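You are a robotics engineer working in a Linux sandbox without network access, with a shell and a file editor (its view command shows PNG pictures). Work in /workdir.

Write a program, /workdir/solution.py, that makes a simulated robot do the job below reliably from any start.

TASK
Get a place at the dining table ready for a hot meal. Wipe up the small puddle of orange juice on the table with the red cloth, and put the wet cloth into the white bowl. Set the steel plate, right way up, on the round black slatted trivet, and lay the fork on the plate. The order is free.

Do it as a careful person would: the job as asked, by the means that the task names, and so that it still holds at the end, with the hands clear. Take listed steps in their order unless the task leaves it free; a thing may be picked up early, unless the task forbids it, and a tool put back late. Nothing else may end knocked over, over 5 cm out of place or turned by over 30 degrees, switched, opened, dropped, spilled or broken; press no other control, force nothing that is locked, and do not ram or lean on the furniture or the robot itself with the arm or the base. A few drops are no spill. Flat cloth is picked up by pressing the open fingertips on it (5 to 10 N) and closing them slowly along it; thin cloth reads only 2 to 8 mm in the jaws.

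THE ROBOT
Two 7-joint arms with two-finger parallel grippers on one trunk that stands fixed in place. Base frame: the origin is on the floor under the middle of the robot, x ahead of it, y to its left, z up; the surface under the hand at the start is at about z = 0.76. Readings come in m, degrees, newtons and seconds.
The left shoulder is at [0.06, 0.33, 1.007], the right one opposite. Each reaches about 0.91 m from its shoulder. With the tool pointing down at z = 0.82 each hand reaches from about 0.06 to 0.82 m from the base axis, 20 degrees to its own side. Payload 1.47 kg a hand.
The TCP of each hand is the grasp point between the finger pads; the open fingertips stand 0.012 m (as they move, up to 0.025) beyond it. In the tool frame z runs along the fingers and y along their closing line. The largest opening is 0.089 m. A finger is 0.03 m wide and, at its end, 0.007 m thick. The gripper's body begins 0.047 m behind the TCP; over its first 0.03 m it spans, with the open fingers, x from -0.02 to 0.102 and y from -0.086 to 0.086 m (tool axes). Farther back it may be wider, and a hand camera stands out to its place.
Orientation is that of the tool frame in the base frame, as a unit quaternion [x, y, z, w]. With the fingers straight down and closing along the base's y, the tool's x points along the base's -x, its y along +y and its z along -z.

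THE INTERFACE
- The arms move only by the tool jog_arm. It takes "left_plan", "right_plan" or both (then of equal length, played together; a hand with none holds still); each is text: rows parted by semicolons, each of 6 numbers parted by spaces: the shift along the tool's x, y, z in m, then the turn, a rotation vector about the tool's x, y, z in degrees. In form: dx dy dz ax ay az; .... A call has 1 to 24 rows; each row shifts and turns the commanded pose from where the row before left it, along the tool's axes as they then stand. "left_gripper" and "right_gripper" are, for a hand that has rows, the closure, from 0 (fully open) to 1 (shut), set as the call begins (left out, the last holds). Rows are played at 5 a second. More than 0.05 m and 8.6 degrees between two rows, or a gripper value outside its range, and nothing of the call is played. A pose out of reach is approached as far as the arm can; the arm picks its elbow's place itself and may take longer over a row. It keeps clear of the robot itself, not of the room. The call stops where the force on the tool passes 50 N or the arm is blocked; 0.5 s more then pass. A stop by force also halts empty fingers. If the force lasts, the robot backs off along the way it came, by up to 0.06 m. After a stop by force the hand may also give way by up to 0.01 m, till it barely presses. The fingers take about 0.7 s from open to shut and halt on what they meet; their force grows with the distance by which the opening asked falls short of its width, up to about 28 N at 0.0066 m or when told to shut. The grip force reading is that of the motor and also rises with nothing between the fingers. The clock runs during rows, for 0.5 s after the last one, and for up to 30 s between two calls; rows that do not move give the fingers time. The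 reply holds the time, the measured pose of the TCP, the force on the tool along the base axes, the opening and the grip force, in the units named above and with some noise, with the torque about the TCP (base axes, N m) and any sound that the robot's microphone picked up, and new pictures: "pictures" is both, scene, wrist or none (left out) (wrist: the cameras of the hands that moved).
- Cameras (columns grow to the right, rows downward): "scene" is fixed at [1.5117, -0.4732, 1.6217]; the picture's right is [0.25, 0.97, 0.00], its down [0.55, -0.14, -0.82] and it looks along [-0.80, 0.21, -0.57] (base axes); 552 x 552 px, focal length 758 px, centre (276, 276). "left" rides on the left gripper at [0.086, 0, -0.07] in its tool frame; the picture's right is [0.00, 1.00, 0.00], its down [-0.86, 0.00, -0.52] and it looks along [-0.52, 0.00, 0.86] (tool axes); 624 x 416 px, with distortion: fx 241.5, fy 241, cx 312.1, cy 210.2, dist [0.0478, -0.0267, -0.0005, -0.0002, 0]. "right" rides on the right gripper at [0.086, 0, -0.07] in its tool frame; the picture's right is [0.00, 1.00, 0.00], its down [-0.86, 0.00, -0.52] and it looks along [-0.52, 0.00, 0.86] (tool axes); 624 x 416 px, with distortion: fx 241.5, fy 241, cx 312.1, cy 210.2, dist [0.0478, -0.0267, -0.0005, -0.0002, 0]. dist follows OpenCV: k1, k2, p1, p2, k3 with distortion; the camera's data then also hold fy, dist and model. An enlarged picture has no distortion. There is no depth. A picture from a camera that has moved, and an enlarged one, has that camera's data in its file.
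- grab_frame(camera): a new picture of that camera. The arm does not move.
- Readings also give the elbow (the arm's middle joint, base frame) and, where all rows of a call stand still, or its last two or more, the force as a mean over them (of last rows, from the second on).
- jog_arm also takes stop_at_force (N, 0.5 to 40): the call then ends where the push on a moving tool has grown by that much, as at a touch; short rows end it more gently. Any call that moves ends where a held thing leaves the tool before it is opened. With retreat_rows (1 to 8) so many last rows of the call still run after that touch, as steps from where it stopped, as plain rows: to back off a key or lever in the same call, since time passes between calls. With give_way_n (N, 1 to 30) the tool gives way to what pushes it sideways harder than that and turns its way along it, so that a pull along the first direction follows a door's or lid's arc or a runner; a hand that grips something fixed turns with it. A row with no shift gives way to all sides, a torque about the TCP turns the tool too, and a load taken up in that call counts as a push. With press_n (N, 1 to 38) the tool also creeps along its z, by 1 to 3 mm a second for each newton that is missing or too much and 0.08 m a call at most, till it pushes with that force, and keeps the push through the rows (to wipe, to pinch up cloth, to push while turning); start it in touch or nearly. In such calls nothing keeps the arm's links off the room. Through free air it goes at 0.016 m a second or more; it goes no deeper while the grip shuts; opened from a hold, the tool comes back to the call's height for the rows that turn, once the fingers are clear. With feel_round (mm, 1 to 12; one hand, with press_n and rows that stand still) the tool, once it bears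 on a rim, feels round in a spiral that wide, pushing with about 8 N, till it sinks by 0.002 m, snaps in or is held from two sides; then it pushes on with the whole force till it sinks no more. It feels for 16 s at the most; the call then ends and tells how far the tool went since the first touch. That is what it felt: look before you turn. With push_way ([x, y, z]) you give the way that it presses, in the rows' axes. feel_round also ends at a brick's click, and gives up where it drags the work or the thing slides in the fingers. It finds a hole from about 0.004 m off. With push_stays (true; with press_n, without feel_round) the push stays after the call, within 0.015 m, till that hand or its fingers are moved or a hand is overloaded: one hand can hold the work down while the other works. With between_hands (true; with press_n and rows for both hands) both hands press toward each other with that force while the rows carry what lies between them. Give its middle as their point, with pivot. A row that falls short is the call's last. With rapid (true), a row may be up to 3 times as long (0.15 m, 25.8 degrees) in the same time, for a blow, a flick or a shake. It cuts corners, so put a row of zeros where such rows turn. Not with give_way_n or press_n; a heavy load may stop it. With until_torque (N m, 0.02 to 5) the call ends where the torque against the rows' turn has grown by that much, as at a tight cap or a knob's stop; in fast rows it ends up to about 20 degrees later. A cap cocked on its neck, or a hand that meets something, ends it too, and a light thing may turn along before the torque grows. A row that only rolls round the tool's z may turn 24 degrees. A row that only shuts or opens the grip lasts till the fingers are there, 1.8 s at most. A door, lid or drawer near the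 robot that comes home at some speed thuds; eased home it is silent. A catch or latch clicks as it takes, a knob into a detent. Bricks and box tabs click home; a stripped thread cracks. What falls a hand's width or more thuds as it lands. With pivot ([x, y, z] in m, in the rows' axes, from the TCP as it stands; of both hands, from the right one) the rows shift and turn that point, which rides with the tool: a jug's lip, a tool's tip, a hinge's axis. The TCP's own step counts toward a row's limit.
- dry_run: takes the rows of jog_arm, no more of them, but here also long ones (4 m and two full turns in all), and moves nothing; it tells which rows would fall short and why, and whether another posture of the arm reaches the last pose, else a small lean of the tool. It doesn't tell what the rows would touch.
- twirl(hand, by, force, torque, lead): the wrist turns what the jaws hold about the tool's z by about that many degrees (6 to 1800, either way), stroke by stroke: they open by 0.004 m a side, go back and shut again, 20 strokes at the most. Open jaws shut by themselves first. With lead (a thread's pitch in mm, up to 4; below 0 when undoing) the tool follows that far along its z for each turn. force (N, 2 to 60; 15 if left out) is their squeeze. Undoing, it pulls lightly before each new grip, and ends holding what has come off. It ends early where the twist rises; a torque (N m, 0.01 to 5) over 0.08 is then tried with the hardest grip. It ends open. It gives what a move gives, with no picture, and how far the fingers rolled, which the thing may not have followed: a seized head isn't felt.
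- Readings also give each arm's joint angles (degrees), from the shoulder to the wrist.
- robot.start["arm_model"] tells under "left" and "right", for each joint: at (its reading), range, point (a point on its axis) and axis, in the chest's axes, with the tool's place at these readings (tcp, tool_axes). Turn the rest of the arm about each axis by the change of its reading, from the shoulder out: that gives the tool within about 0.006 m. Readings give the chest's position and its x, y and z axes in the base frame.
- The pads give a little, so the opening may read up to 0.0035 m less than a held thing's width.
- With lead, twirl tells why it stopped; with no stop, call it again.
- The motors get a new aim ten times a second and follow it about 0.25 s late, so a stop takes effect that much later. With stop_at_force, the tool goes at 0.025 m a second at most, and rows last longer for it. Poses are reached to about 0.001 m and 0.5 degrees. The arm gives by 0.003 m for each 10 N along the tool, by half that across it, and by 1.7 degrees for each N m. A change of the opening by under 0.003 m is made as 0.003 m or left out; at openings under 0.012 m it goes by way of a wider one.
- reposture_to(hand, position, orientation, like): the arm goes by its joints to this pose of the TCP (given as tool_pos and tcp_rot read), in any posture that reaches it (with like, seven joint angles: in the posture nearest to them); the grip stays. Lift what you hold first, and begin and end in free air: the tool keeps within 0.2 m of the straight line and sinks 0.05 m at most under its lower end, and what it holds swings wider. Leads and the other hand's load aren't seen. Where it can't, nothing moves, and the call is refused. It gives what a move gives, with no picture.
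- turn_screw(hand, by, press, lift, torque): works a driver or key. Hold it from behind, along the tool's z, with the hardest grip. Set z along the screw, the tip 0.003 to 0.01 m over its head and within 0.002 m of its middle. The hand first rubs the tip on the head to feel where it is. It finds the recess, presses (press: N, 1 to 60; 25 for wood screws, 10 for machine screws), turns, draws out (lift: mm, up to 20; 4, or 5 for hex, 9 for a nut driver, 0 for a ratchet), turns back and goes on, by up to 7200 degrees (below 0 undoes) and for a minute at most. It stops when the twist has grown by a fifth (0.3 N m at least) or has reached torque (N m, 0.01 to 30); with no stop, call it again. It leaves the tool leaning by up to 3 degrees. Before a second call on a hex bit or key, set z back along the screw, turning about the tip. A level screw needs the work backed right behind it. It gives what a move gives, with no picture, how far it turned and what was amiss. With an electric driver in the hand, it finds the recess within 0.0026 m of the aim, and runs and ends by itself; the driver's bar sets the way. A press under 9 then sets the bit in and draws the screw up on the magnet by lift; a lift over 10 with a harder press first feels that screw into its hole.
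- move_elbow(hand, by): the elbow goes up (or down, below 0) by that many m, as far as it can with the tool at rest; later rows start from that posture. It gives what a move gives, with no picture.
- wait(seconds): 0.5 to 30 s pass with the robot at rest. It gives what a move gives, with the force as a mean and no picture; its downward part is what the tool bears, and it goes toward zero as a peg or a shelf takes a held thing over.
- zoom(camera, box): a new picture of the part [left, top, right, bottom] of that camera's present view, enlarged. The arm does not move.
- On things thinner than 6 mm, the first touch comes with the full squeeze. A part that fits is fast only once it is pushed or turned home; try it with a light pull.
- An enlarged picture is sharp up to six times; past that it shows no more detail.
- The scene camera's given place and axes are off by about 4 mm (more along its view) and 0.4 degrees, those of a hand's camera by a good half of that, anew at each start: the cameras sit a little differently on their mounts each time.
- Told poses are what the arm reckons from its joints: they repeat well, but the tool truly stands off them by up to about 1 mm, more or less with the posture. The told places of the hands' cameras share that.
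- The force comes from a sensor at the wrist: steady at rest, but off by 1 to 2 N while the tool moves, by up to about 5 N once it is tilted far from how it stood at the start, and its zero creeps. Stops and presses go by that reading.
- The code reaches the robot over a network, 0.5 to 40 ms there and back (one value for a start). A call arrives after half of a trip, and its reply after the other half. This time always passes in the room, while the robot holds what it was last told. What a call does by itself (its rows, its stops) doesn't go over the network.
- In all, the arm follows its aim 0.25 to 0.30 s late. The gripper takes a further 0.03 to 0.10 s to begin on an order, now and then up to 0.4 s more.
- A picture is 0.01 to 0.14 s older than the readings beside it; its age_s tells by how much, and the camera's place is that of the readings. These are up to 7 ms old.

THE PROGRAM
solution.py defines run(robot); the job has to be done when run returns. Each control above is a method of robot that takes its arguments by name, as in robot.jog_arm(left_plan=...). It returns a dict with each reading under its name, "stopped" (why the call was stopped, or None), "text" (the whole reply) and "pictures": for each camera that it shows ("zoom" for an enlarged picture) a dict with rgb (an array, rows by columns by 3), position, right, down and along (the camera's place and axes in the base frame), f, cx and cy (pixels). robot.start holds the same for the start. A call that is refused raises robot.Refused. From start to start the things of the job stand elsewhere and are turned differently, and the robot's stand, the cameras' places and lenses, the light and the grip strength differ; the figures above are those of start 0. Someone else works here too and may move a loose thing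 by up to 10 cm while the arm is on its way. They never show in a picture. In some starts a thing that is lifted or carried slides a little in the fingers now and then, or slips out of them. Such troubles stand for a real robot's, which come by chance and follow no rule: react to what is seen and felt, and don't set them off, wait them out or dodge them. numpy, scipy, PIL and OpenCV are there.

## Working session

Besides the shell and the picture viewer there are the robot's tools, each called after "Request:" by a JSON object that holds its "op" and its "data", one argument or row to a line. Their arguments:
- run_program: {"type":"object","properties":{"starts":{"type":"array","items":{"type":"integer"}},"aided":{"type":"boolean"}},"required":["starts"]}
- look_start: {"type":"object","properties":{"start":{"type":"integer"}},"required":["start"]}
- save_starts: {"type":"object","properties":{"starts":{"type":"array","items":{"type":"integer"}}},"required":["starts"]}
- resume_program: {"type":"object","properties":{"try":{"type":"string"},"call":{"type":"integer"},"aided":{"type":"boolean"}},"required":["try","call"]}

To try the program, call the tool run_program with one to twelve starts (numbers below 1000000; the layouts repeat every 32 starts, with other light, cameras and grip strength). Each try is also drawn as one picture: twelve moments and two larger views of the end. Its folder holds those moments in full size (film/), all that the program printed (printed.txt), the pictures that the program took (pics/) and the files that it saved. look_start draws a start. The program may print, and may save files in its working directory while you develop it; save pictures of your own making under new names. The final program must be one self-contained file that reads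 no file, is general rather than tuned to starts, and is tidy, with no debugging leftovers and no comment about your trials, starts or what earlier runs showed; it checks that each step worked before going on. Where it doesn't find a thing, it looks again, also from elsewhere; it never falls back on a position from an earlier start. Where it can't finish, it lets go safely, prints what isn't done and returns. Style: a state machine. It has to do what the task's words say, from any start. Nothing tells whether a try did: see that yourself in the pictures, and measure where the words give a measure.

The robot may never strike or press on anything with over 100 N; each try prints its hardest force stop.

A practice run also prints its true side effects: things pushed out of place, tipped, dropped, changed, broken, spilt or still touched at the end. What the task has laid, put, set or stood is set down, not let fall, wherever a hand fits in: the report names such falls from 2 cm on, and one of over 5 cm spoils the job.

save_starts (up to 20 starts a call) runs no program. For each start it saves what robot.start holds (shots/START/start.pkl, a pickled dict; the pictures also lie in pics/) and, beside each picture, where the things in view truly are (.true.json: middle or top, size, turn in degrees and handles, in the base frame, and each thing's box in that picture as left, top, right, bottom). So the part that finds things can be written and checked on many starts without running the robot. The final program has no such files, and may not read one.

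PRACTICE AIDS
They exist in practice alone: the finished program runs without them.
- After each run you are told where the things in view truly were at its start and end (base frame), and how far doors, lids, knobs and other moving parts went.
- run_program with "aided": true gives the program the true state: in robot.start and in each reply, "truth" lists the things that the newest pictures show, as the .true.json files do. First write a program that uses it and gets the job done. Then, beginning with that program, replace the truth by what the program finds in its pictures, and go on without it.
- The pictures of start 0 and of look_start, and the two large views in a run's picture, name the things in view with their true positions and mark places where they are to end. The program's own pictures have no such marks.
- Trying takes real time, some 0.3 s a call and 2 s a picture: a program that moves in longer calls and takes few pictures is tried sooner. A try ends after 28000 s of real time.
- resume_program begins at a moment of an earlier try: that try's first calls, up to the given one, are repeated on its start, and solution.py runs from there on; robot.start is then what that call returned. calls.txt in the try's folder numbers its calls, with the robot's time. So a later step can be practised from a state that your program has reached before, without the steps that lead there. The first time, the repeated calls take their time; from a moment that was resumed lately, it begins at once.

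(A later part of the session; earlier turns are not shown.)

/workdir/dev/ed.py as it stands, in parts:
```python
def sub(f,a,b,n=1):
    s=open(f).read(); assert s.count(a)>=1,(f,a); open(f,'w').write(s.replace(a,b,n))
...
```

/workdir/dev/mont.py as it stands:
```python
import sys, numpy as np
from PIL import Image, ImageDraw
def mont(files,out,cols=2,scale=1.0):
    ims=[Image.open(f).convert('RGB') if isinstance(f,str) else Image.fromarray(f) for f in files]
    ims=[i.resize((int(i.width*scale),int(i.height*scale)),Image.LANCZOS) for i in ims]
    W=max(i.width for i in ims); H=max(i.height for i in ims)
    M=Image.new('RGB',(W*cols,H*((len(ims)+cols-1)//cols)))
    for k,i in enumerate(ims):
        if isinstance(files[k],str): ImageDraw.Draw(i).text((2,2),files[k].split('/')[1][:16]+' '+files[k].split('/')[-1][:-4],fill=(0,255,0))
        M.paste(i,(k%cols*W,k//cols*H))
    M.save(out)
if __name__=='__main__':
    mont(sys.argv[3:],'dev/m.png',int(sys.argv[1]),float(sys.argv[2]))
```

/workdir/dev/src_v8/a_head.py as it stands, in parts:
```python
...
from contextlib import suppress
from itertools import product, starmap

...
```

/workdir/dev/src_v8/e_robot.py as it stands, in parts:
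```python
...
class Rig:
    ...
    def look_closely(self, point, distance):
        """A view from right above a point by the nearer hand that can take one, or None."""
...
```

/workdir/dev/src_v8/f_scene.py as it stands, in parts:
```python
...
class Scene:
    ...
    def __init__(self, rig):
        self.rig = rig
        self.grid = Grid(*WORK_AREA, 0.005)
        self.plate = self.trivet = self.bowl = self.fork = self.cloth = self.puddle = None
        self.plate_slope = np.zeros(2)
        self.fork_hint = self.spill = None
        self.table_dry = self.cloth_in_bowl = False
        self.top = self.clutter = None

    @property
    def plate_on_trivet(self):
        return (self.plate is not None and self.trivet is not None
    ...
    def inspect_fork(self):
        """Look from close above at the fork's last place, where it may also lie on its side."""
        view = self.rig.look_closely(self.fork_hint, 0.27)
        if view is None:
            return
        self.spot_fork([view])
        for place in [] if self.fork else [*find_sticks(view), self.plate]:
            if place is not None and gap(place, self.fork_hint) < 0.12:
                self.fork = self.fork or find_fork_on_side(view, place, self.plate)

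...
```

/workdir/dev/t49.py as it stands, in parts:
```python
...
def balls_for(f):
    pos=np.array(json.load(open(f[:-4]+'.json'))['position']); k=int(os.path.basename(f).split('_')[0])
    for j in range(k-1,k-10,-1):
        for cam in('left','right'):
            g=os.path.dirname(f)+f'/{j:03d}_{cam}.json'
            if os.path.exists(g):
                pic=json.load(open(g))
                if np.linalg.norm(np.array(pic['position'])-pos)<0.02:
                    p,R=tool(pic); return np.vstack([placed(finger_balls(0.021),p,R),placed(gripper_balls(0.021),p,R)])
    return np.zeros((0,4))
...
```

View /workdir/dev/m.png

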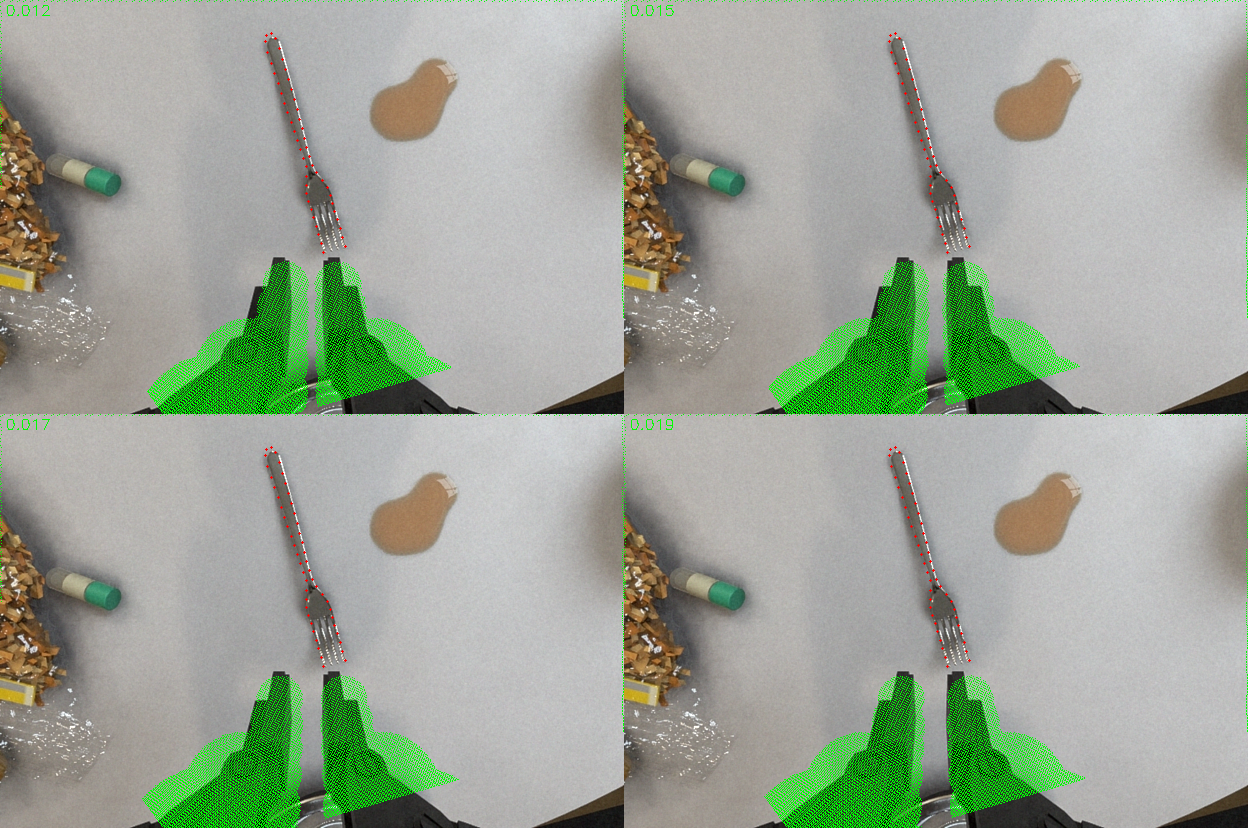

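```bash
cd /workdir && sed -i 's/finger_balls(0.021)/finger_balls(0.015)/; s/gripper_balls(0.021)/gripper_balls(0.015)/' dev/t49.py && python3 - <<'EOF'
exec(open('dev/ed.py').read())
sub('src/a_head.py','from itertools import product, starmap','from itertools import cycle, product, starmap')
sub('src/f_scene.py','''        self.top = self.clutter = None

''','''        self.top = self.clutter = None
        self.close_ranges = cycle((0.27, 0.31))     # a second look is not the same as the first

''')
sub('src/f_scene.py','view = self.rig.look_closely(self.fork_hint, 0.27)','view = self.rig.look_closely(self.fork_hint, next(self.close_ranges))')
EOF
cat dev/ed.py; cat dev/t42.py | head -30; time python3 dev/t49.py dev/ff_new.pkl
```

```text
def sub(f,a,b,n=1):
    s=open(f).read(); assert s.count(a)>=1,(f,a); open(f,'w').write(s.replace(a,b,n))
def cut(f,a,b,new):
    s=open(f).read(); i=s.index(a); j=s.index(b,i) if b else len(s); open(f,'w').write(s[:i]+new+s[j:])
from t40 import *
import pickle
CA=np.array([[0,1,0],[-0.856,0,-0.517],[-0.517,0,0.856]])
def tool(pic):
    A=np.array([pic['right'],pic['down'],pic['along']]); R=A.T@CA
    u,_,vt=np.linalg.svd(R); R=u@vt
    return np.array(pic['position'])-R@CAMERA_PLACE,R
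def hv(f):
    pic=loadpic(f); p,R=tool(pic)
    return View(pic,'right',np.vstack([placed(finger_balls(0.005),p,R),placed(gripper_balls(0.005),p,R)])),(p,R)
def data(prefixes):
    for d,f,seq in pairs(prefixes):
        v,(p,R)=hv(f); tip=p+tip_reach(0.005)*R[:,2]
        a=bearing(np.cross(R[:,1],UP))
        fk,sc=max((fit_fork(v,[at(tip,TABLE)+0.008*heading(w)],w,None,(0.008,0.008,5)) for w in (a,a+180)),key=lambda x:x[1])
        yield d[5:],f,seq,fk,sc
if __name__=='__main__':
    D=list(data(sys.argv[1:])); pickle.dump([(a,b,c,tuple(d),e) for a,b,c,d,e in D],open('dev/held.pkl','wb'))
    for n,f,seq,fk,sc in D:
        v,(p,R)=hv(f); tip=p+tip_reach(0.005)*R[:,2]
        print(n,round(sc,2),(tip-fk.centre)@fork_axes(fk), round(R[:,0]@heading(fk.angle),2))
table 103 of 103 scores [0.45 0.51 0.63] time 1.73
plate 105 of 110 scores [0.4   0.424 0.51 ] time 1.82
    ('017_start209', 'plate', None, None, [])
    ('017_start211', 'plate', 135, 175, [0.64])
    ('023_start273', 'plate', 37, 251, [0.62])
    ('027_start325', 'plate', None, None, [])
    ('033_start339', 'plate', 92, 260, [0.57])
real	3m25.858s
user	6m19.600s
sys	0m10.113s
```

```bash
cd /workdir && python3 - <<'EOF'
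exec(open('dev/ed.py').read())
sub('src/f_scene.py','cycle((0.27, 0.31))     # a second look is not the same as the first','cycle((0.27, 0.31, 0.29))   # so that a second look is a new one')
EOF
sh dev/final.sh; python3 dev/unused.py; diff solution.py dev/final_4.py; cp solution.py dev/final_5.py; mkdir -p dev/src_v9 && cp src/* dev/src_v9/; md5sum solution.py
```

```text
1769 solution.py
[]
11c11
< from itertools import cycle, product, starmap
---
> from itertools import product, starmap
656c656
<         for pitch in range(12, 16):
---
>         for pitch in (13, 14, 15):
688d687
<         ways = [angle + flip + error for flip in (0, 180) for error in (0, -18, 18)]
690c689
<                         for way in ways), key=lambda fit: fit[1])
---
>                         for way in (angle, angle + 180)), key=lambda fit: fit[1])
1007d1005
<         self.close_ranges = cycle((0.27, 0.31, 0.29))   # so that a second look is a new one
1103c1101
<         view = self.rig.look_closely(self.fork_hint, next(self.close_ranges))
---
>         view = self.rig.look_closely(self.fork_hint, 0.27)
788327e0d9940d7887ba30efbe71dcaf  solution.py
```

Request:
{"op": "run_program", "data": {
  "starts": [380,381,382,383,384,385,386,387,388,389,390,391]
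}}

```text
start 380: the program ran to its end; ended at 154 s after 143 calls; force stops 0; side effects: none; picture: runs/048_start380/film.png
truly, at the start (base frame, m): red cloth middle [0.677, -0.536, 0.773], its own corners [[0.733, -0.408, 0.763], [0.609, -0.495, 0.766], [0.572, -0.561, 0.783], [0.79, -0.505, 0.781]], 51% lying open; cereal bowl middle [0.396, -0.452, 0.794], turned -135.0 degrees; steel plate middle [0.303, -0.217, 0.774], turned 75.0 degrees; trivet middle [0.523, 0.071, 0.769], turned -135.0 degrees; fork middle [0.743, -0.281, 0.771], turned 126.0 degrees; spoon middle [0.531, -0.708, 0.768], turned 45.0 degrees
truly, at the end (base frame, m): red cloth middle [0.398, -0.444, 0.801], its own corners [[0.381, -0.419, 0.776], [0.369, -0.421, 0.78], [0.356, -0.433, 0.798], [0.403, -0.393, 0.801]], 17% lying open; cereal bowl middle [0.396, -0.452, 0.794], turned -135.0 degrees; steel plate middle [0.524, 0.07, 0.792], turned 41.0 degrees; fork middle [0.538, 0.053, 0.801], turned 129.0 degrees
   0.0 s  survey
  10.0 s  take_plate
  28.5 s  set_plate
  42.7 s  survey
  48.4 s  take_fork
  73.5 s  lay_fork
  87.1 s  survey
  92.2 s  take_cloth
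 112.1 s  wipe
 129.3 s  stow_cloth
 139.3 s  survey
 150.3 s  finish
The place is ready.

start 381: the program ran to its end; ended at 157 s after 147 calls; force stops 0; side effects: none; picture: runs/048_start381/film.png
truly, at the start (base frame, m): red cloth middle [0.908, -0.151, 0.773], its own corners [[0.857, -0.02, 0.763], [0.831, -0.169, 0.766], [0.851, -0.242, 0.783], [0.966, -0.049, 0.781]], 51% lying open; cereal bowl middle [0.65, -0.29, 0.794], turned -90.0 degrees; steel plate middle [0.39, -0.106, 0.774], turned 72.0 degrees; trivet middle [0.37, 0.17, 0.769], turned -90.0 degrees; fork middle [0.72, 0.139, 0.771], turned -95.0 degrees
truly, at the end (base frame, m): red cloth middle [0.649, -0.295, 0.801], its own corners [[0.633, -0.242, 0.79], [0.593, -0.274, 0.812], [0.616, -0.366, 0.84], [0.651, -0.276, 0.775]], 19% lying open; cereal bowl middle [0.65, -0.29, 0.794], turned -90.0 degrees; steel plate middle [0.368, 0.175, 0.792], turned 71.0 degrees; trivet middle [0.37, 0.17, 0.769], turned -90.0 degrees; fork middle [0.35, 0.18, 0.801], turned -7.0 degrees
   0.0 s  survey
   7.4 s  take_plate
  26.1 s  set_plate
  39.0 s  survey
  45.7 s  take_fork
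  72.0 s  lay_fork
  88.5 s  survey
  93.8 s  take_cloth
 114.1 s  wipe
 131.8 s  stow_cloth
 141.9 s  survey
 152.8 s  finish
The place is ready.

start 382: the program ran to its end; ended at 162 s after 139 calls; force stops 0; side effects: none; picture: runs/048_start382/film.png
truly, at the start (base frame, m): red cloth middle [0.677, -0.536, 0.773], its own corners [[0.733, -0.408, 0.763], [0.609, -0.495, 0.766], [0.572, -0.561, 0.783], [0.79, -0.505, 0.781]], 51% lying open; cereal bowl middle [0.396, -0.452, 0.794], turned -135.0 degrees; steel plate middle [0.306, -0.201, 0.774], turned -35.0 degrees; trivet middle [0.523, 0.071, 0.769], turned -135.0 degrees; fork middle [0.54, -0.231, 0.771], turned 34.0 degrees
truly, at the end (base frame, m): red cloth middle [0.397, -0.443, 0.804], its own corners [[0.373, -0.412, 0.785], [0.353, -0.436, 0.783], [0.342, -0.445, 0.795], [0.405, -0.435, 0.779]], 19% lying open; cereal bowl middle [0.396, -0.452, 0.794], turned -135.0 degrees; steel plate middle [0.526, 0.078, 0.792], turned -41.0 degrees; trivet middle [0.523, 0.071, 0.769], turned -135.0 degrees; fork middle [0.51, 0.067, 0.801], turned 33.0 degrees
   0.0 s  survey
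   9.6 s  take_plate
  32.8 s  set_plate
  47.7 s  survey
  56.2 s  take_fork
  73.9 s  lay_fork
  88.2 s  survey
  94.0 s  take_cloth
 117.7 s  wipe
 136.3 s  stow_cloth
 146.7 s  survey
 157.8 s  finish
The place is ready.

start 383: the program ran to its end; ended at 205 s after 173 calls; force stops 0; side effects: none; picture: runs/048_start383/film.png
truly, at the start (base frame, m): red cloth middle [0.908, -0.201, 0.773], its own corners [[0.857, -0.07, 0.763], [0.831, -0.219, 0.766], [0.851, -0.293, 0.783], [0.966, -0.099, 0.781]], 51% lying open; cereal bowl middle [0.65, -0.34, 0.794], turned -90.0 degrees; steel plate middle [0.412, -0.254, 0.774], turned -72.0 degrees; trivet middle [0.37, 0.12, 0.769], turned -90.0 degrees; fork middle [0.775, 0.055, 0.771], turned -150.0 degrees
truly, at the end (base frame, m): red cloth middle [0.649, -0.339, 0.801], its own corners [[0.588, -0.337, 0.81], [0.597, -0.327, 0.806], [0.604, -0.336, 0.787], [0.641, -0.328, 0.774]], 18% lying open; cereal bowl middle [0.65, -0.34, 0.794], turned -90.0 degrees; steel plate middle [0.375, 0.124, 0.792], turned -21.0 degrees; trivet middle [0.37, 0.12, 0.769], turned -90.0 degrees; fork middle [0.371, 0.143, 0.801], turned -75.0 degrees
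   0.0 s  survey
  10.5 s  take_plate
  32.7 s  set_plate
  46.7 s  survey
  55.0 s  take_fork
          the fork is not in the grip (0.0000 m)
  83.2 s  let_go
  86.0 s  survey
  91.0 s  take_fork
 122.6 s  lay_fork
 137.0 s  survey
 142.9 s  take_cloth
 163.3 s  wipe
 180.1 s  stow_cloth
 190.2 s  survey
 201.1 s  finish
The place is ready.

start 384: the program ran to its end; ended at 203 s after 168 calls; force stops 0; side effects: none; picture: runs/048_start384/film.png
truly, at the start (base frame, m): red cloth middle [0.677, -0.536, 0.773], its own corners [[0.733, -0.408, 0.763], [0.609, -0.495, 0.766], [0.572, -0.561, 0.783], [0.79, -0.505, 0.781]], 51% lying open; cereal bowl middle [0.396, -0.452, 0.794], turned -135.0 degrees; steel plate middle [0.356, -0.151, 0.774], turned -43.0 degrees; trivet middle [0.523, 0.071, 0.769], turned -135.0 degrees; fork middle [0.618, -0.15, 0.771], turned -118.0 degrees; spoon middle [0.531, -0.708, 0.768], turned 45.0 degrees
truly, at the end (base frame, m): red cloth middle [0.4, -0.442, 0.803], its own corners [[0.368, -0.41, 0.787], [0.348, -0.441, 0.799], [0.364, -0.433, 0.776], [0.414, -0.389, 0.831]], 19% lying open; cereal bowl middle [0.397, -0.451, 0.794], turned -135.0 degrees; steel plate middle [0.523, 0.076, 0.792], turned -106.0 degrees; trivet middle [0.523, 0.071, 0.769], turned -135.0 degrees; fork middle [0.534, 0.094, 0.801], turned -117.0 degrees
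   0.0 s  survey
   9.9 s  take_plate
  28.9 s  set_plate
  41.2 s  survey
  46.5 s  take_fork
  68.5 s  lay_fork
  83.1 s  survey
  87.8 s  take_cloth
 106.9 s  wipe
 179.8 s  stow_cloth
 188.9 s  survey
 198.6 s  finish
The place is ready.

start 385: the program ran to its end; ended at 146 s after 141 calls; force stops 0; side effects: none; picture: runs/048_start385/film.png
truly, at the start (base frame, m): red cloth middle [0.908, -0.151, 0.773], its own corners [[0.857, -0.02, 0.763], [0.831, -0.169, 0.766], [0.851, -0.243, 0.783], [0.966, -0.049, 0.781]], 51% lying open; cereal bowl middle [0.65, -0.29, 0.794], turned -90.0 degrees; steel plate middle [0.405, -0.147, 0.774], turned 126.0 degrees; trivet middle [0.37, 0.17, 0.769], turned -90.0 degrees; fork middle [0.653, 0.099, 0.771], turned 170.0 degrees
truly, at the end (base frame, m): red cloth middle [0.648, -0.29, 0.8], its own corners [[0.645, -0.24, 0.794], [0.588, -0.272, 0.819], [0.598, -0.294, 0.807], [0.65, -0.28, 0.775]], 18% lying open; cereal bowl middle [0.65, -0.29, 0.794], turned -90.0 degrees; steel plate middle [0.371, 0.172, 0.792], turned 127.0 degrees; trivet middle [0.37, 0.17, 0.769], turned -90.0 degrees; fork middle [0.391, 0.178, 0.801], turned -174.0 degrees
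   0.0 s  survey
   7.6 s  take_plate
  25.5 s  set_plate
  38.2 s  survey
  42.6 s  take_fork
  61.9 s  lay_fork
  75.3 s  survey
  81.3 s  take_cloth
 102.2 s  wipe
 120.2 s  stow_cloth
 131.3 s  survey
 142.2 s  finish
The place is ready.

start 386: the program ran to its end; ended at 152 s after 140 calls; force stops 0; side effects: none; picture: runs/048_start386/film.png
truly, at the start (base frame, m): red cloth middle [0.908, -0.151, 0.773], its own corners [[0.857, -0.02, 0.763], [0.831, -0.169, 0.766], [0.851, -0.243, 0.783], [0.966, -0.049, 0.781]], 51% lying open; cereal bowl middle [0.65, -0.29, 0.794], turned -90.0 degrees; steel plate middle [0.426, -0.07, 0.774], turned 174.0 degrees; trivet middle [0.37, 0.17, 0.769], turned -90.0 degrees; fork middle [0.766, 0.142, 0.771], turned -125.0 degrees
truly, at the end (base frame, m): red cloth middle [0.648, -0.294, 0.802], its own corners [[0.644, -0.238, 0.798], [0.599, -0.262, 0.822], [0.6, -0.298, 0.81], [0.642, -0.277, 0.777]], 18% lying open; cereal bowl middle [0.65, -0.29, 0.794], turned -90.0 degrees; steel plate middle [0.372, 0.179, 0.792], turned -172.0 degrees; trivet middle [0.37, 0.17, 0.769], turned -90.0 degrees; fork middle [0.368, 0.197, 0.801], turned -80.0 degrees
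   0.0 s  survey
   7.3 s  take_plate
  25.5 s  set_plate
  36.5 s  survey
  42.8 s  take_fork
  69.7 s  lay_fork
  82.8 s  survey
  87.8 s  take_cloth
 111.1 s  wipe
 128.3 s  stow_cloth
 138.0 s  survey
 148.3 s  finish
The place is ready.

start 387: the program ran to its end; ended at 157 s after 147 calls; force stops 0; side effects: none; picture: runs/048_start387/film.png
truly, at the start (base frame, m): red cloth middle [0.908, -0.151, 0.773], its own corners [[0.857, -0.02, 0.763], [0.831, -0.169, 0.766], [0.851, -0.242, 0.783], [0.966, -0.049, 0.781]], 51% lying open; cereal bowl middle [0.65, -0.29, 0.794], turned -90.0 degrees; steel plate middle [0.405, -0.161, 0.774], turned 110.0 degrees; trivet middle [0.37, 0.17, 0.769], turned -90.0 degrees; fork middle [0.67, 0.15, 0.771], turned -90.0 degrees
truly, at the end (base frame, m): red cloth middle [0.646, -0.293, 0.801], its own corners [[0.613, -0.248, 0.797], [0.591, -0.284, 0.82], [0.605, -0.357, 0.849], [0.646, -0.282, 0.776]], 18% lying open; cereal bowl middle [0.65, -0.29, 0.794], turned -90.0 degrees; steel plate middle [0.371, 0.173, 0.792], turned 109.0 degrees; trivet middle [0.37, 0.17, 0.769], turned -90.0 degrees; fork middle [0.371, 0.195, 0.801], turned -90.0 degrees
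   0.0 s  survey
   7.2 s  take_plate
  24.8 s  set_plate
  38.2 s  survey
  44.8 s  take_fork
  69.4 s  lay_fork
  84.6 s  survey
  90.8 s  take_cloth
 113.5 s  wipe
 130.9 s  stow_cloth
 141.2 s  survey
 152.5 s  finish
The place is ready.

start 388: the program ran to its end; ended at 174 s after 166 calls; force stops 0; side effects: none; picture: runs/048_start388/film.png
truly, at the start (base frame, m): red cloth middle [0.908, -0.151, 0.773], its own corners [[0.857, -0.02, 0.763], [0.831, -0.169, 0.766], [0.851, -0.243, 0.783], [0.966, -0.049, 0.781]], 51% lying open; cereal bowl middle [0.65, -0.29, 0.794], turned -90.0 degrees; steel plate middle [0.388, -0.158, 0.774], turned -5.0 degrees; trivet middle [0.37, 0.17, 0.769], turned -90.0 degrees; fork middle [0.594, 0.058, 0.771], turned 178.0 degrees
truly, at the end (base frame, m): red cloth middle [0.645, -0.296, 0.801], its own corners [[0.633, -0.241, 0.788], [0.591, -0.277, 0.822], [0.597, -0.292, 0.809], [0.644, -0.28, 0.775]], 18% lying open; cereal bowl middle [0.65, -0.29, 0.794], turned -90.0 degrees; steel plate middle [0.371, 0.176, 0.792], turned 3.0 degrees; trivet middle [0.37, 0.17, 0.769], turned -90.0 degrees; fork middle [0.393, 0.176, 0.801], turned 177.0 degrees
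   0.0 s  survey
   7.3 s  take_plate
          the plate is not in the grip (0.0000 m)
  21.8 s  let_go
  24.4 s  survey
  28.5 s  take_plate
  46.0 s  set_plate
  60.0 s  survey
  65.1 s  take_fork
  91.2 s  lay_fork
 104.2 s  survey
 110.7 s  take_cloth
 132.1 s  wipe
 149.0 s  stow_cloth
 158.7 s  survey
 169.5 s  finish
The place is ready.

start 389: the program ran to its end; ended at 158 s after 140 calls; force stops 0; side effects: none; picture: runs/048_start389/film.png
truly, at the start (base frame, m): red cloth middle [0.677, -0.536, 0.773], its own corners [[0.733, -0.408, 0.763], [0.609, -0.495, 0.766], [0.572, -0.561, 0.783], [0.79, -0.505, 0.781]], 51% lying open; cereal bowl middle [0.396, -0.452, 0.794], turned -135.0 degrees; steel plate middle [0.347, -0.12, 0.774], turned -135.0 degrees; trivet middle [0.523, 0.071, 0.769], turned -135.0 degrees; fork middle [0.526, -0.16, 0.771], turned -139.0 degrees
truly, at the end (base frame, m): red cloth middle [0.395, -0.456, 0.801], its own corners [[0.37, -0.422, 0.779], [0.353, -0.422, 0.799], [0.356, -0.451, 0.779], [0.397, -0.439, 0.799]], 19% lying open; cereal bowl middle [0.396, -0.452, 0.794], turned -135.0 degrees; steel plate middle [0.522, 0.065, 0.792], turned -76.0 degrees; fork middle [0.537, 0.078, 0.801], turned -138.0 degrees
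   0.0 s  survey
   7.4 s  take_plate
  30.3 s  set_plate
  44.5 s  survey
  50.8 s  take_fork
  69.8 s  lay_fork
  85.2 s  survey
  90.8 s  take_cloth
 113.9 s  wipe
 132.3 s  stow_cloth
 143.0 s  survey
 153.8 s  finish
The place is ready.

start 390: the program ran to its end; ended at 158 s after 143 calls; force stops 0; side effects: none; picture: runs/048_start390/film.png
truly, at the start (base frame, m): red cloth middle [0.908, -0.201, 0.773], its own corners [[0.857, -0.07, 0.763], [0.831, -0.219, 0.766], [0.851, -0.293, 0.783], [0.966, -0.099, 0.781]], 51% lying open; cereal bowl middle [0.65, -0.34, 0.794], turned -90.0 degrees; steel plate middle [0.414, -0.243, 0.774], turned 172.0 degrees; trivet middle [0.37, 0.12, 0.769], turned -90.0 degrees; fork middle [0.619, 0.047, 0.771], turned -171.0 degrees
truly, at the end (base frame, m): red cloth middle [0.651, -0.341, 0.801], its own corners [[0.639, -0.295, 0.785], [0.59, -0.323, 0.822], [0.618, -0.384, 0.824], [0.658, -0.338, 0.774]], 18% lying open; cereal bowl middle [0.65, -0.34, 0.794], turned -90.0 degrees; steel plate middle [0.374, 0.123, 0.792], turned -137.0 degrees; trivet middle [0.37, 0.12, 0.769], turned -90.0 degrees; fork middle [0.393, 0.127, 0.801], turned -170.0 degrees
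   0.0 s  survey
   7.5 s  take_plate
  30.9 s  set_plate
  44.9 s  survey
  53.2 s  take_fork
  77.4 s  lay_fork
  90.7 s  survey
  95.8 s  take_cloth
 116.6 s  wipe
 133.4 s  stow_cloth
 143.4 s  survey
 154.3 s  finish
The place is ready.

start 391: the program ran to its end; ended at 151 s after 145 calls; force stops 0; side effects: none; picture: runs/048_start391/film.png
truly, at the start (base frame, m): red cloth middle [0.908, -0.101, 0.773], its own corners [[0.857, 0.03, 0.763], [0.831, -0.119, 0.766], [0.851, -0.192, 0.783], [0.966, 0.001, 0.781]], 51% lying open; cereal bowl middle [0.65, -0.24, 0.794], turned -90.0 degrees; steel plate middle [0.413, -0.126, 0.774], turned -132.0 degrees; trivet middle [0.37, 0.22, 0.769], turned -90.0 degrees; fork middle [0.572, 0.168, 0.771], turned -13.0 degrees
truly, at the end (base frame, m): red cloth middle [0.651, -0.257, 0.81], its own corners [[0.605, -0.207, 0.795], [0.602, -0.256, 0.795], [0.583, -0.293, 0.845], [0.661, -0.236, 0.773]], 21% lying open; cereal bowl middle [0.65, -0.24, 0.794], turned -90.0 degrees; steel plate middle [0.371, 0.216, 0.792], turned -134.0 degrees; trivet middle [0.37, 0.22, 0.769], turned -90.0 degrees; fork middle [0.364, 0.217, 0.805], turned -12.0 degrees
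   0.0 s  survey
   8.4 s  take_plate
  26.2 s  set_plate
  40.6 s  survey
  45.3 s  take_fork
  64.5 s  lay_fork
  79.1 s  survey
  84.0 s  take_cloth
 108.2 s  wipe
 125.7 s  stow_cloth
 135.7 s  survey
 146.9 s  finish
The place is ready.
```

```bash
cd /workdir && cat dev/ends.py; python3 dev/ends.py 048; sed -n 95,175p runs/048_start384/calls.txt | tr '\n' ';'; ls runs/048_start384/pics | grep png | tail -45 | tr '\n' ' '
```

```text
import sys,glob,os
sys.path.insert(0,'dev')
from mont import mont
fs=[]
for d in sorted(glob.glob('runs/'+sys.argv[1]+'*')):
    fs.append(sorted(glob.glob(d+'/pics/*_scene.png'),key=lambda f:int(os.path.basename(f).split('_')[0]))[-1])
mont(fs,'dev/m.png',4,float(sys.argv[2]) if len(sys.argv)>2 else 0.7)
95 92.7 s reposture_to;96 93.6 s jog_arm;97 93.6 s grab_frame;98 95.3 s jog_arm;99 96.4 s jog_arm;100 99.0 s jog_arm;101 99.0 s grab_frame;102 99.0 s grab_frame;103 99.0 s grab_frame;104 99.8 s jog_arm;105 101.0 s jog_arm;106 102.3 s jog_arm;107 103.5 s jog_arm;108 104.6 s jog_arm;109 106.9 s jog_arm;110 109.7 s jog_arm;111 112.2 s jog_arm;112 117.5 s jog_arm;113 120.1 s jog_arm;114 121.8 s jog_arm;115 124.6 s jog_arm;116 124.6 s grab_frame;117 124.6 s grab_frame;118 124.6 s grab_frame;119 128.2 s jog_arm;120 130.2 s jog_arm;121 135.6 s jog_arm;122 138.3 s jog_arm;123 140.1 s jog_arm;124 142.8 s jog_arm;125 142.8 s grab_frame;126 142.8 s grab_frame;127 142.9 s grab_frame;128 146.4 s jog_arm;129 148.7 s jog_arm;130 154.0 s jog_arm;131 156.8 s jog_arm;132 158.7 s jog_arm;133 161.4 s jog_arm;134 161.4 s grab_frame;135 161.4 s grab_frame;136 161.4 s grab_frame;137 164.9 s jog_arm;138 167.1 s jog_arm;139 172.4 s jog_arm;140 175.2 s jog_arm;141 177.1 s jog_arm;142 179.8 s jog_arm;143 179.8 s grab_frame;144 179.8 s grab_frame;145 179.9 s grab_frame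;146 180.7 s jog_arm;147 180.7 s grab_frame;148 180.7 s grab_frame;149 180.7 s grab_frame;150 183.4 s jog_arm;151 185.6 s jog_arm;152 187.1 s jog_arm;153 188.9 s jog_arm;154 190.4 s jog_arm;155 192.7 s reposture_to;156 193.4 s jog_arm;157 193.4 s grab_frame;158 193.4 s grab_frame;159 193.5 s grab_frame;160 193.5 s zoom;161 193.5 s zoom;162 194.3 s zoom;163 197.7 s reposture_to;164 198.6 s jog_arm;165 198.6 s grab_frame;166 199.8 s jog_arm;167 201.9 s reposture_to;168 202.7 s jog_arm;076_scene.png 078_right.png 079_left.png 080_scene.png 082_right.png 083_left.png 084_scene.png 086_right.png 087_left.png 088_scene.png 090_right.png 091_left.png 092_scene.png 100_right.png 101_left.png 102_scene.png 103_zoom.png 104_zoom.png 105_zoom.png 109_right.png 114_right.png 115_left.png 116_scene.png 132_right.png 133_left.png 134_scene.png 143_right.png 144_left.png 145_scene.png 153_right.png 154_left.png 155_scene.png 163_right.png 164_left.png 165_scene.png 167_right.png 168_left.png 169_scene.png 178_right.png 179_left.png 180_scene.png 181_zoom.png 182_zoom.png 183_zoom.png 186_right.png 
```

View /workdir/dev/m.png

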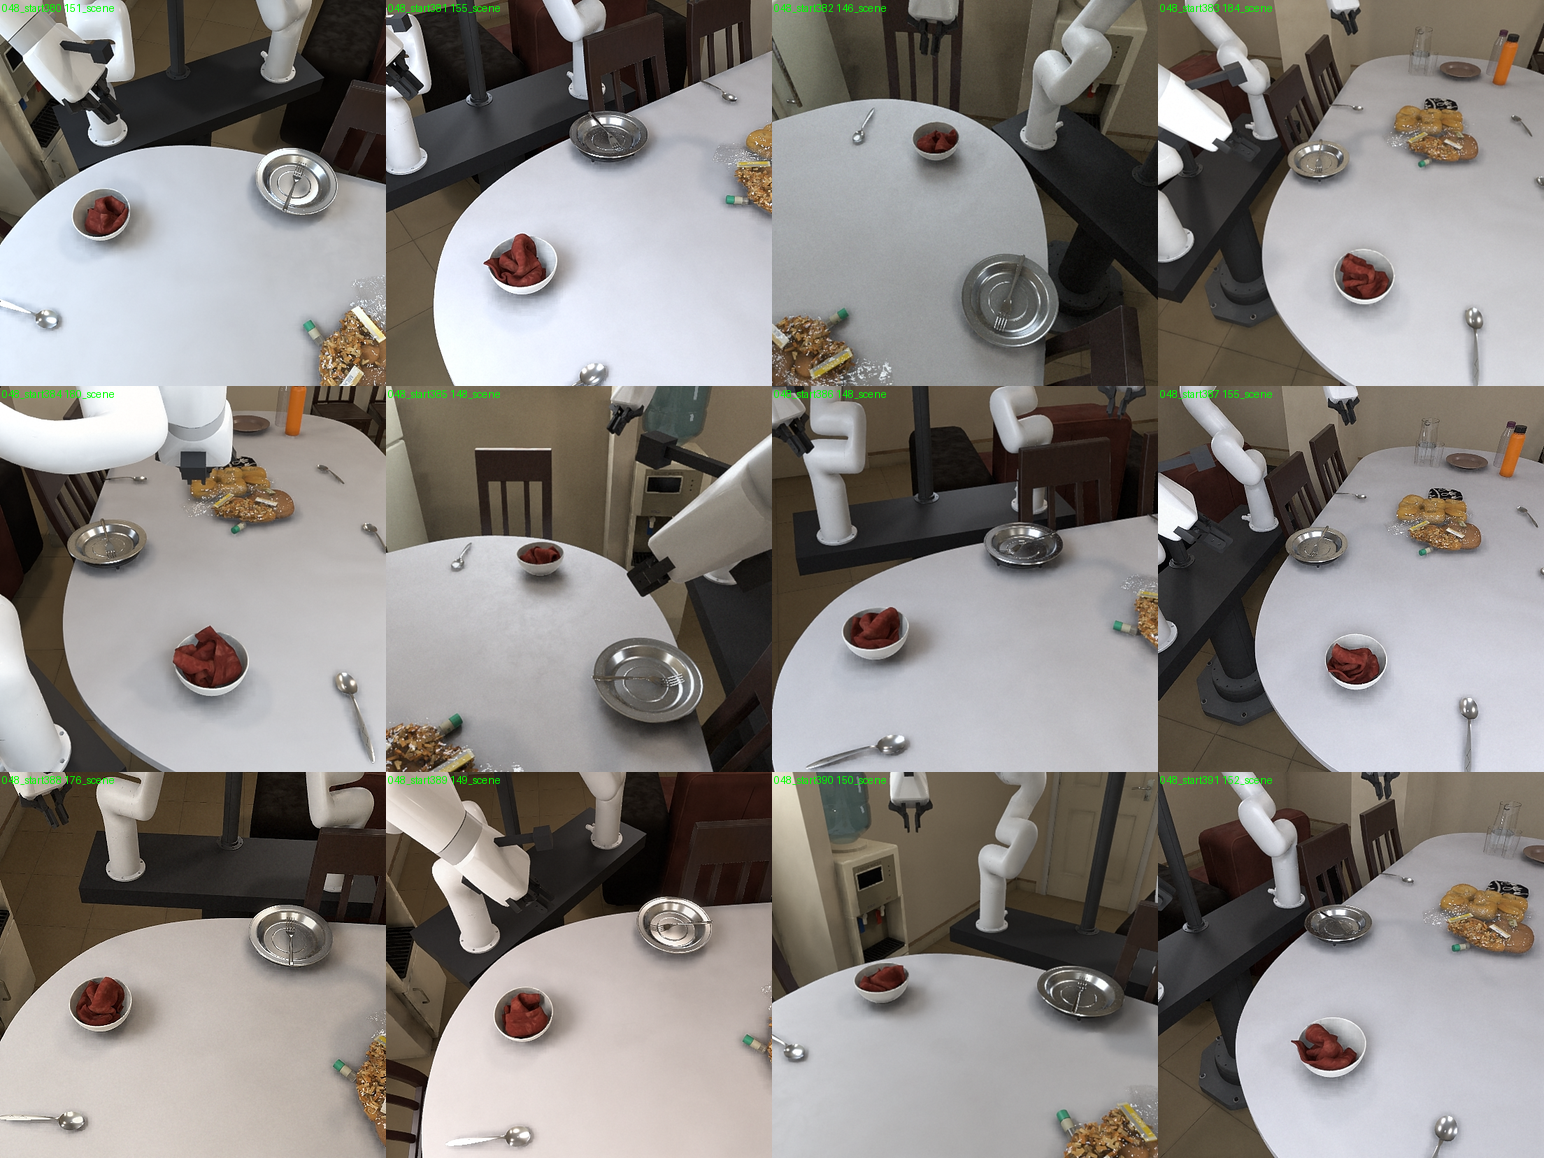

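View /workdir/runs/048_start384/film.png

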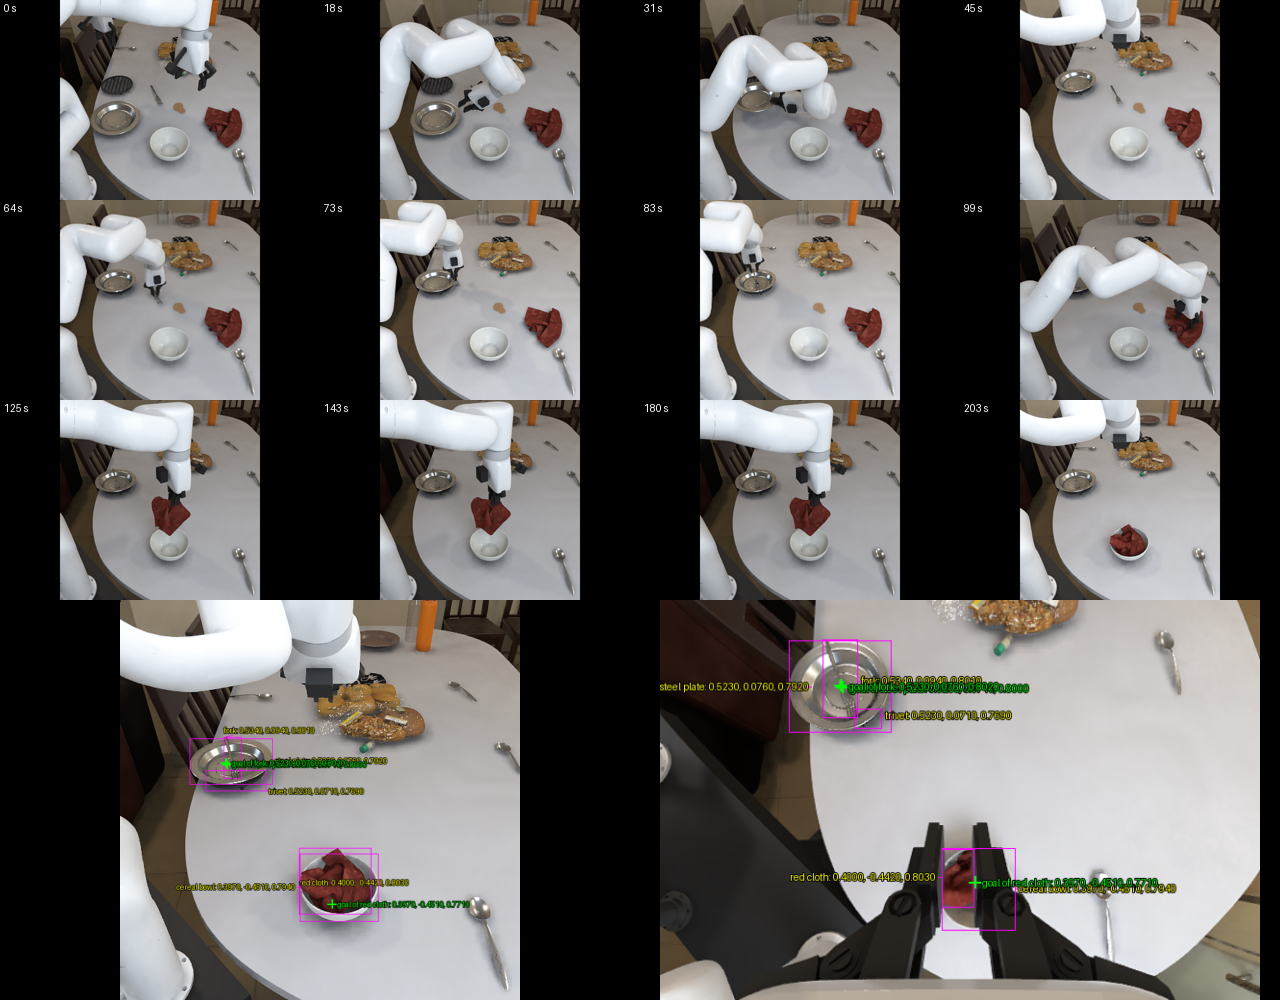

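```bash
cd /workdir && python3 dev/mont.py 3 0.8 runs/048_start384/pics/{132_right,133_left,134_scene,181_zoom,182_zoom,183_zoom}.png
```

```text
(no output)
```

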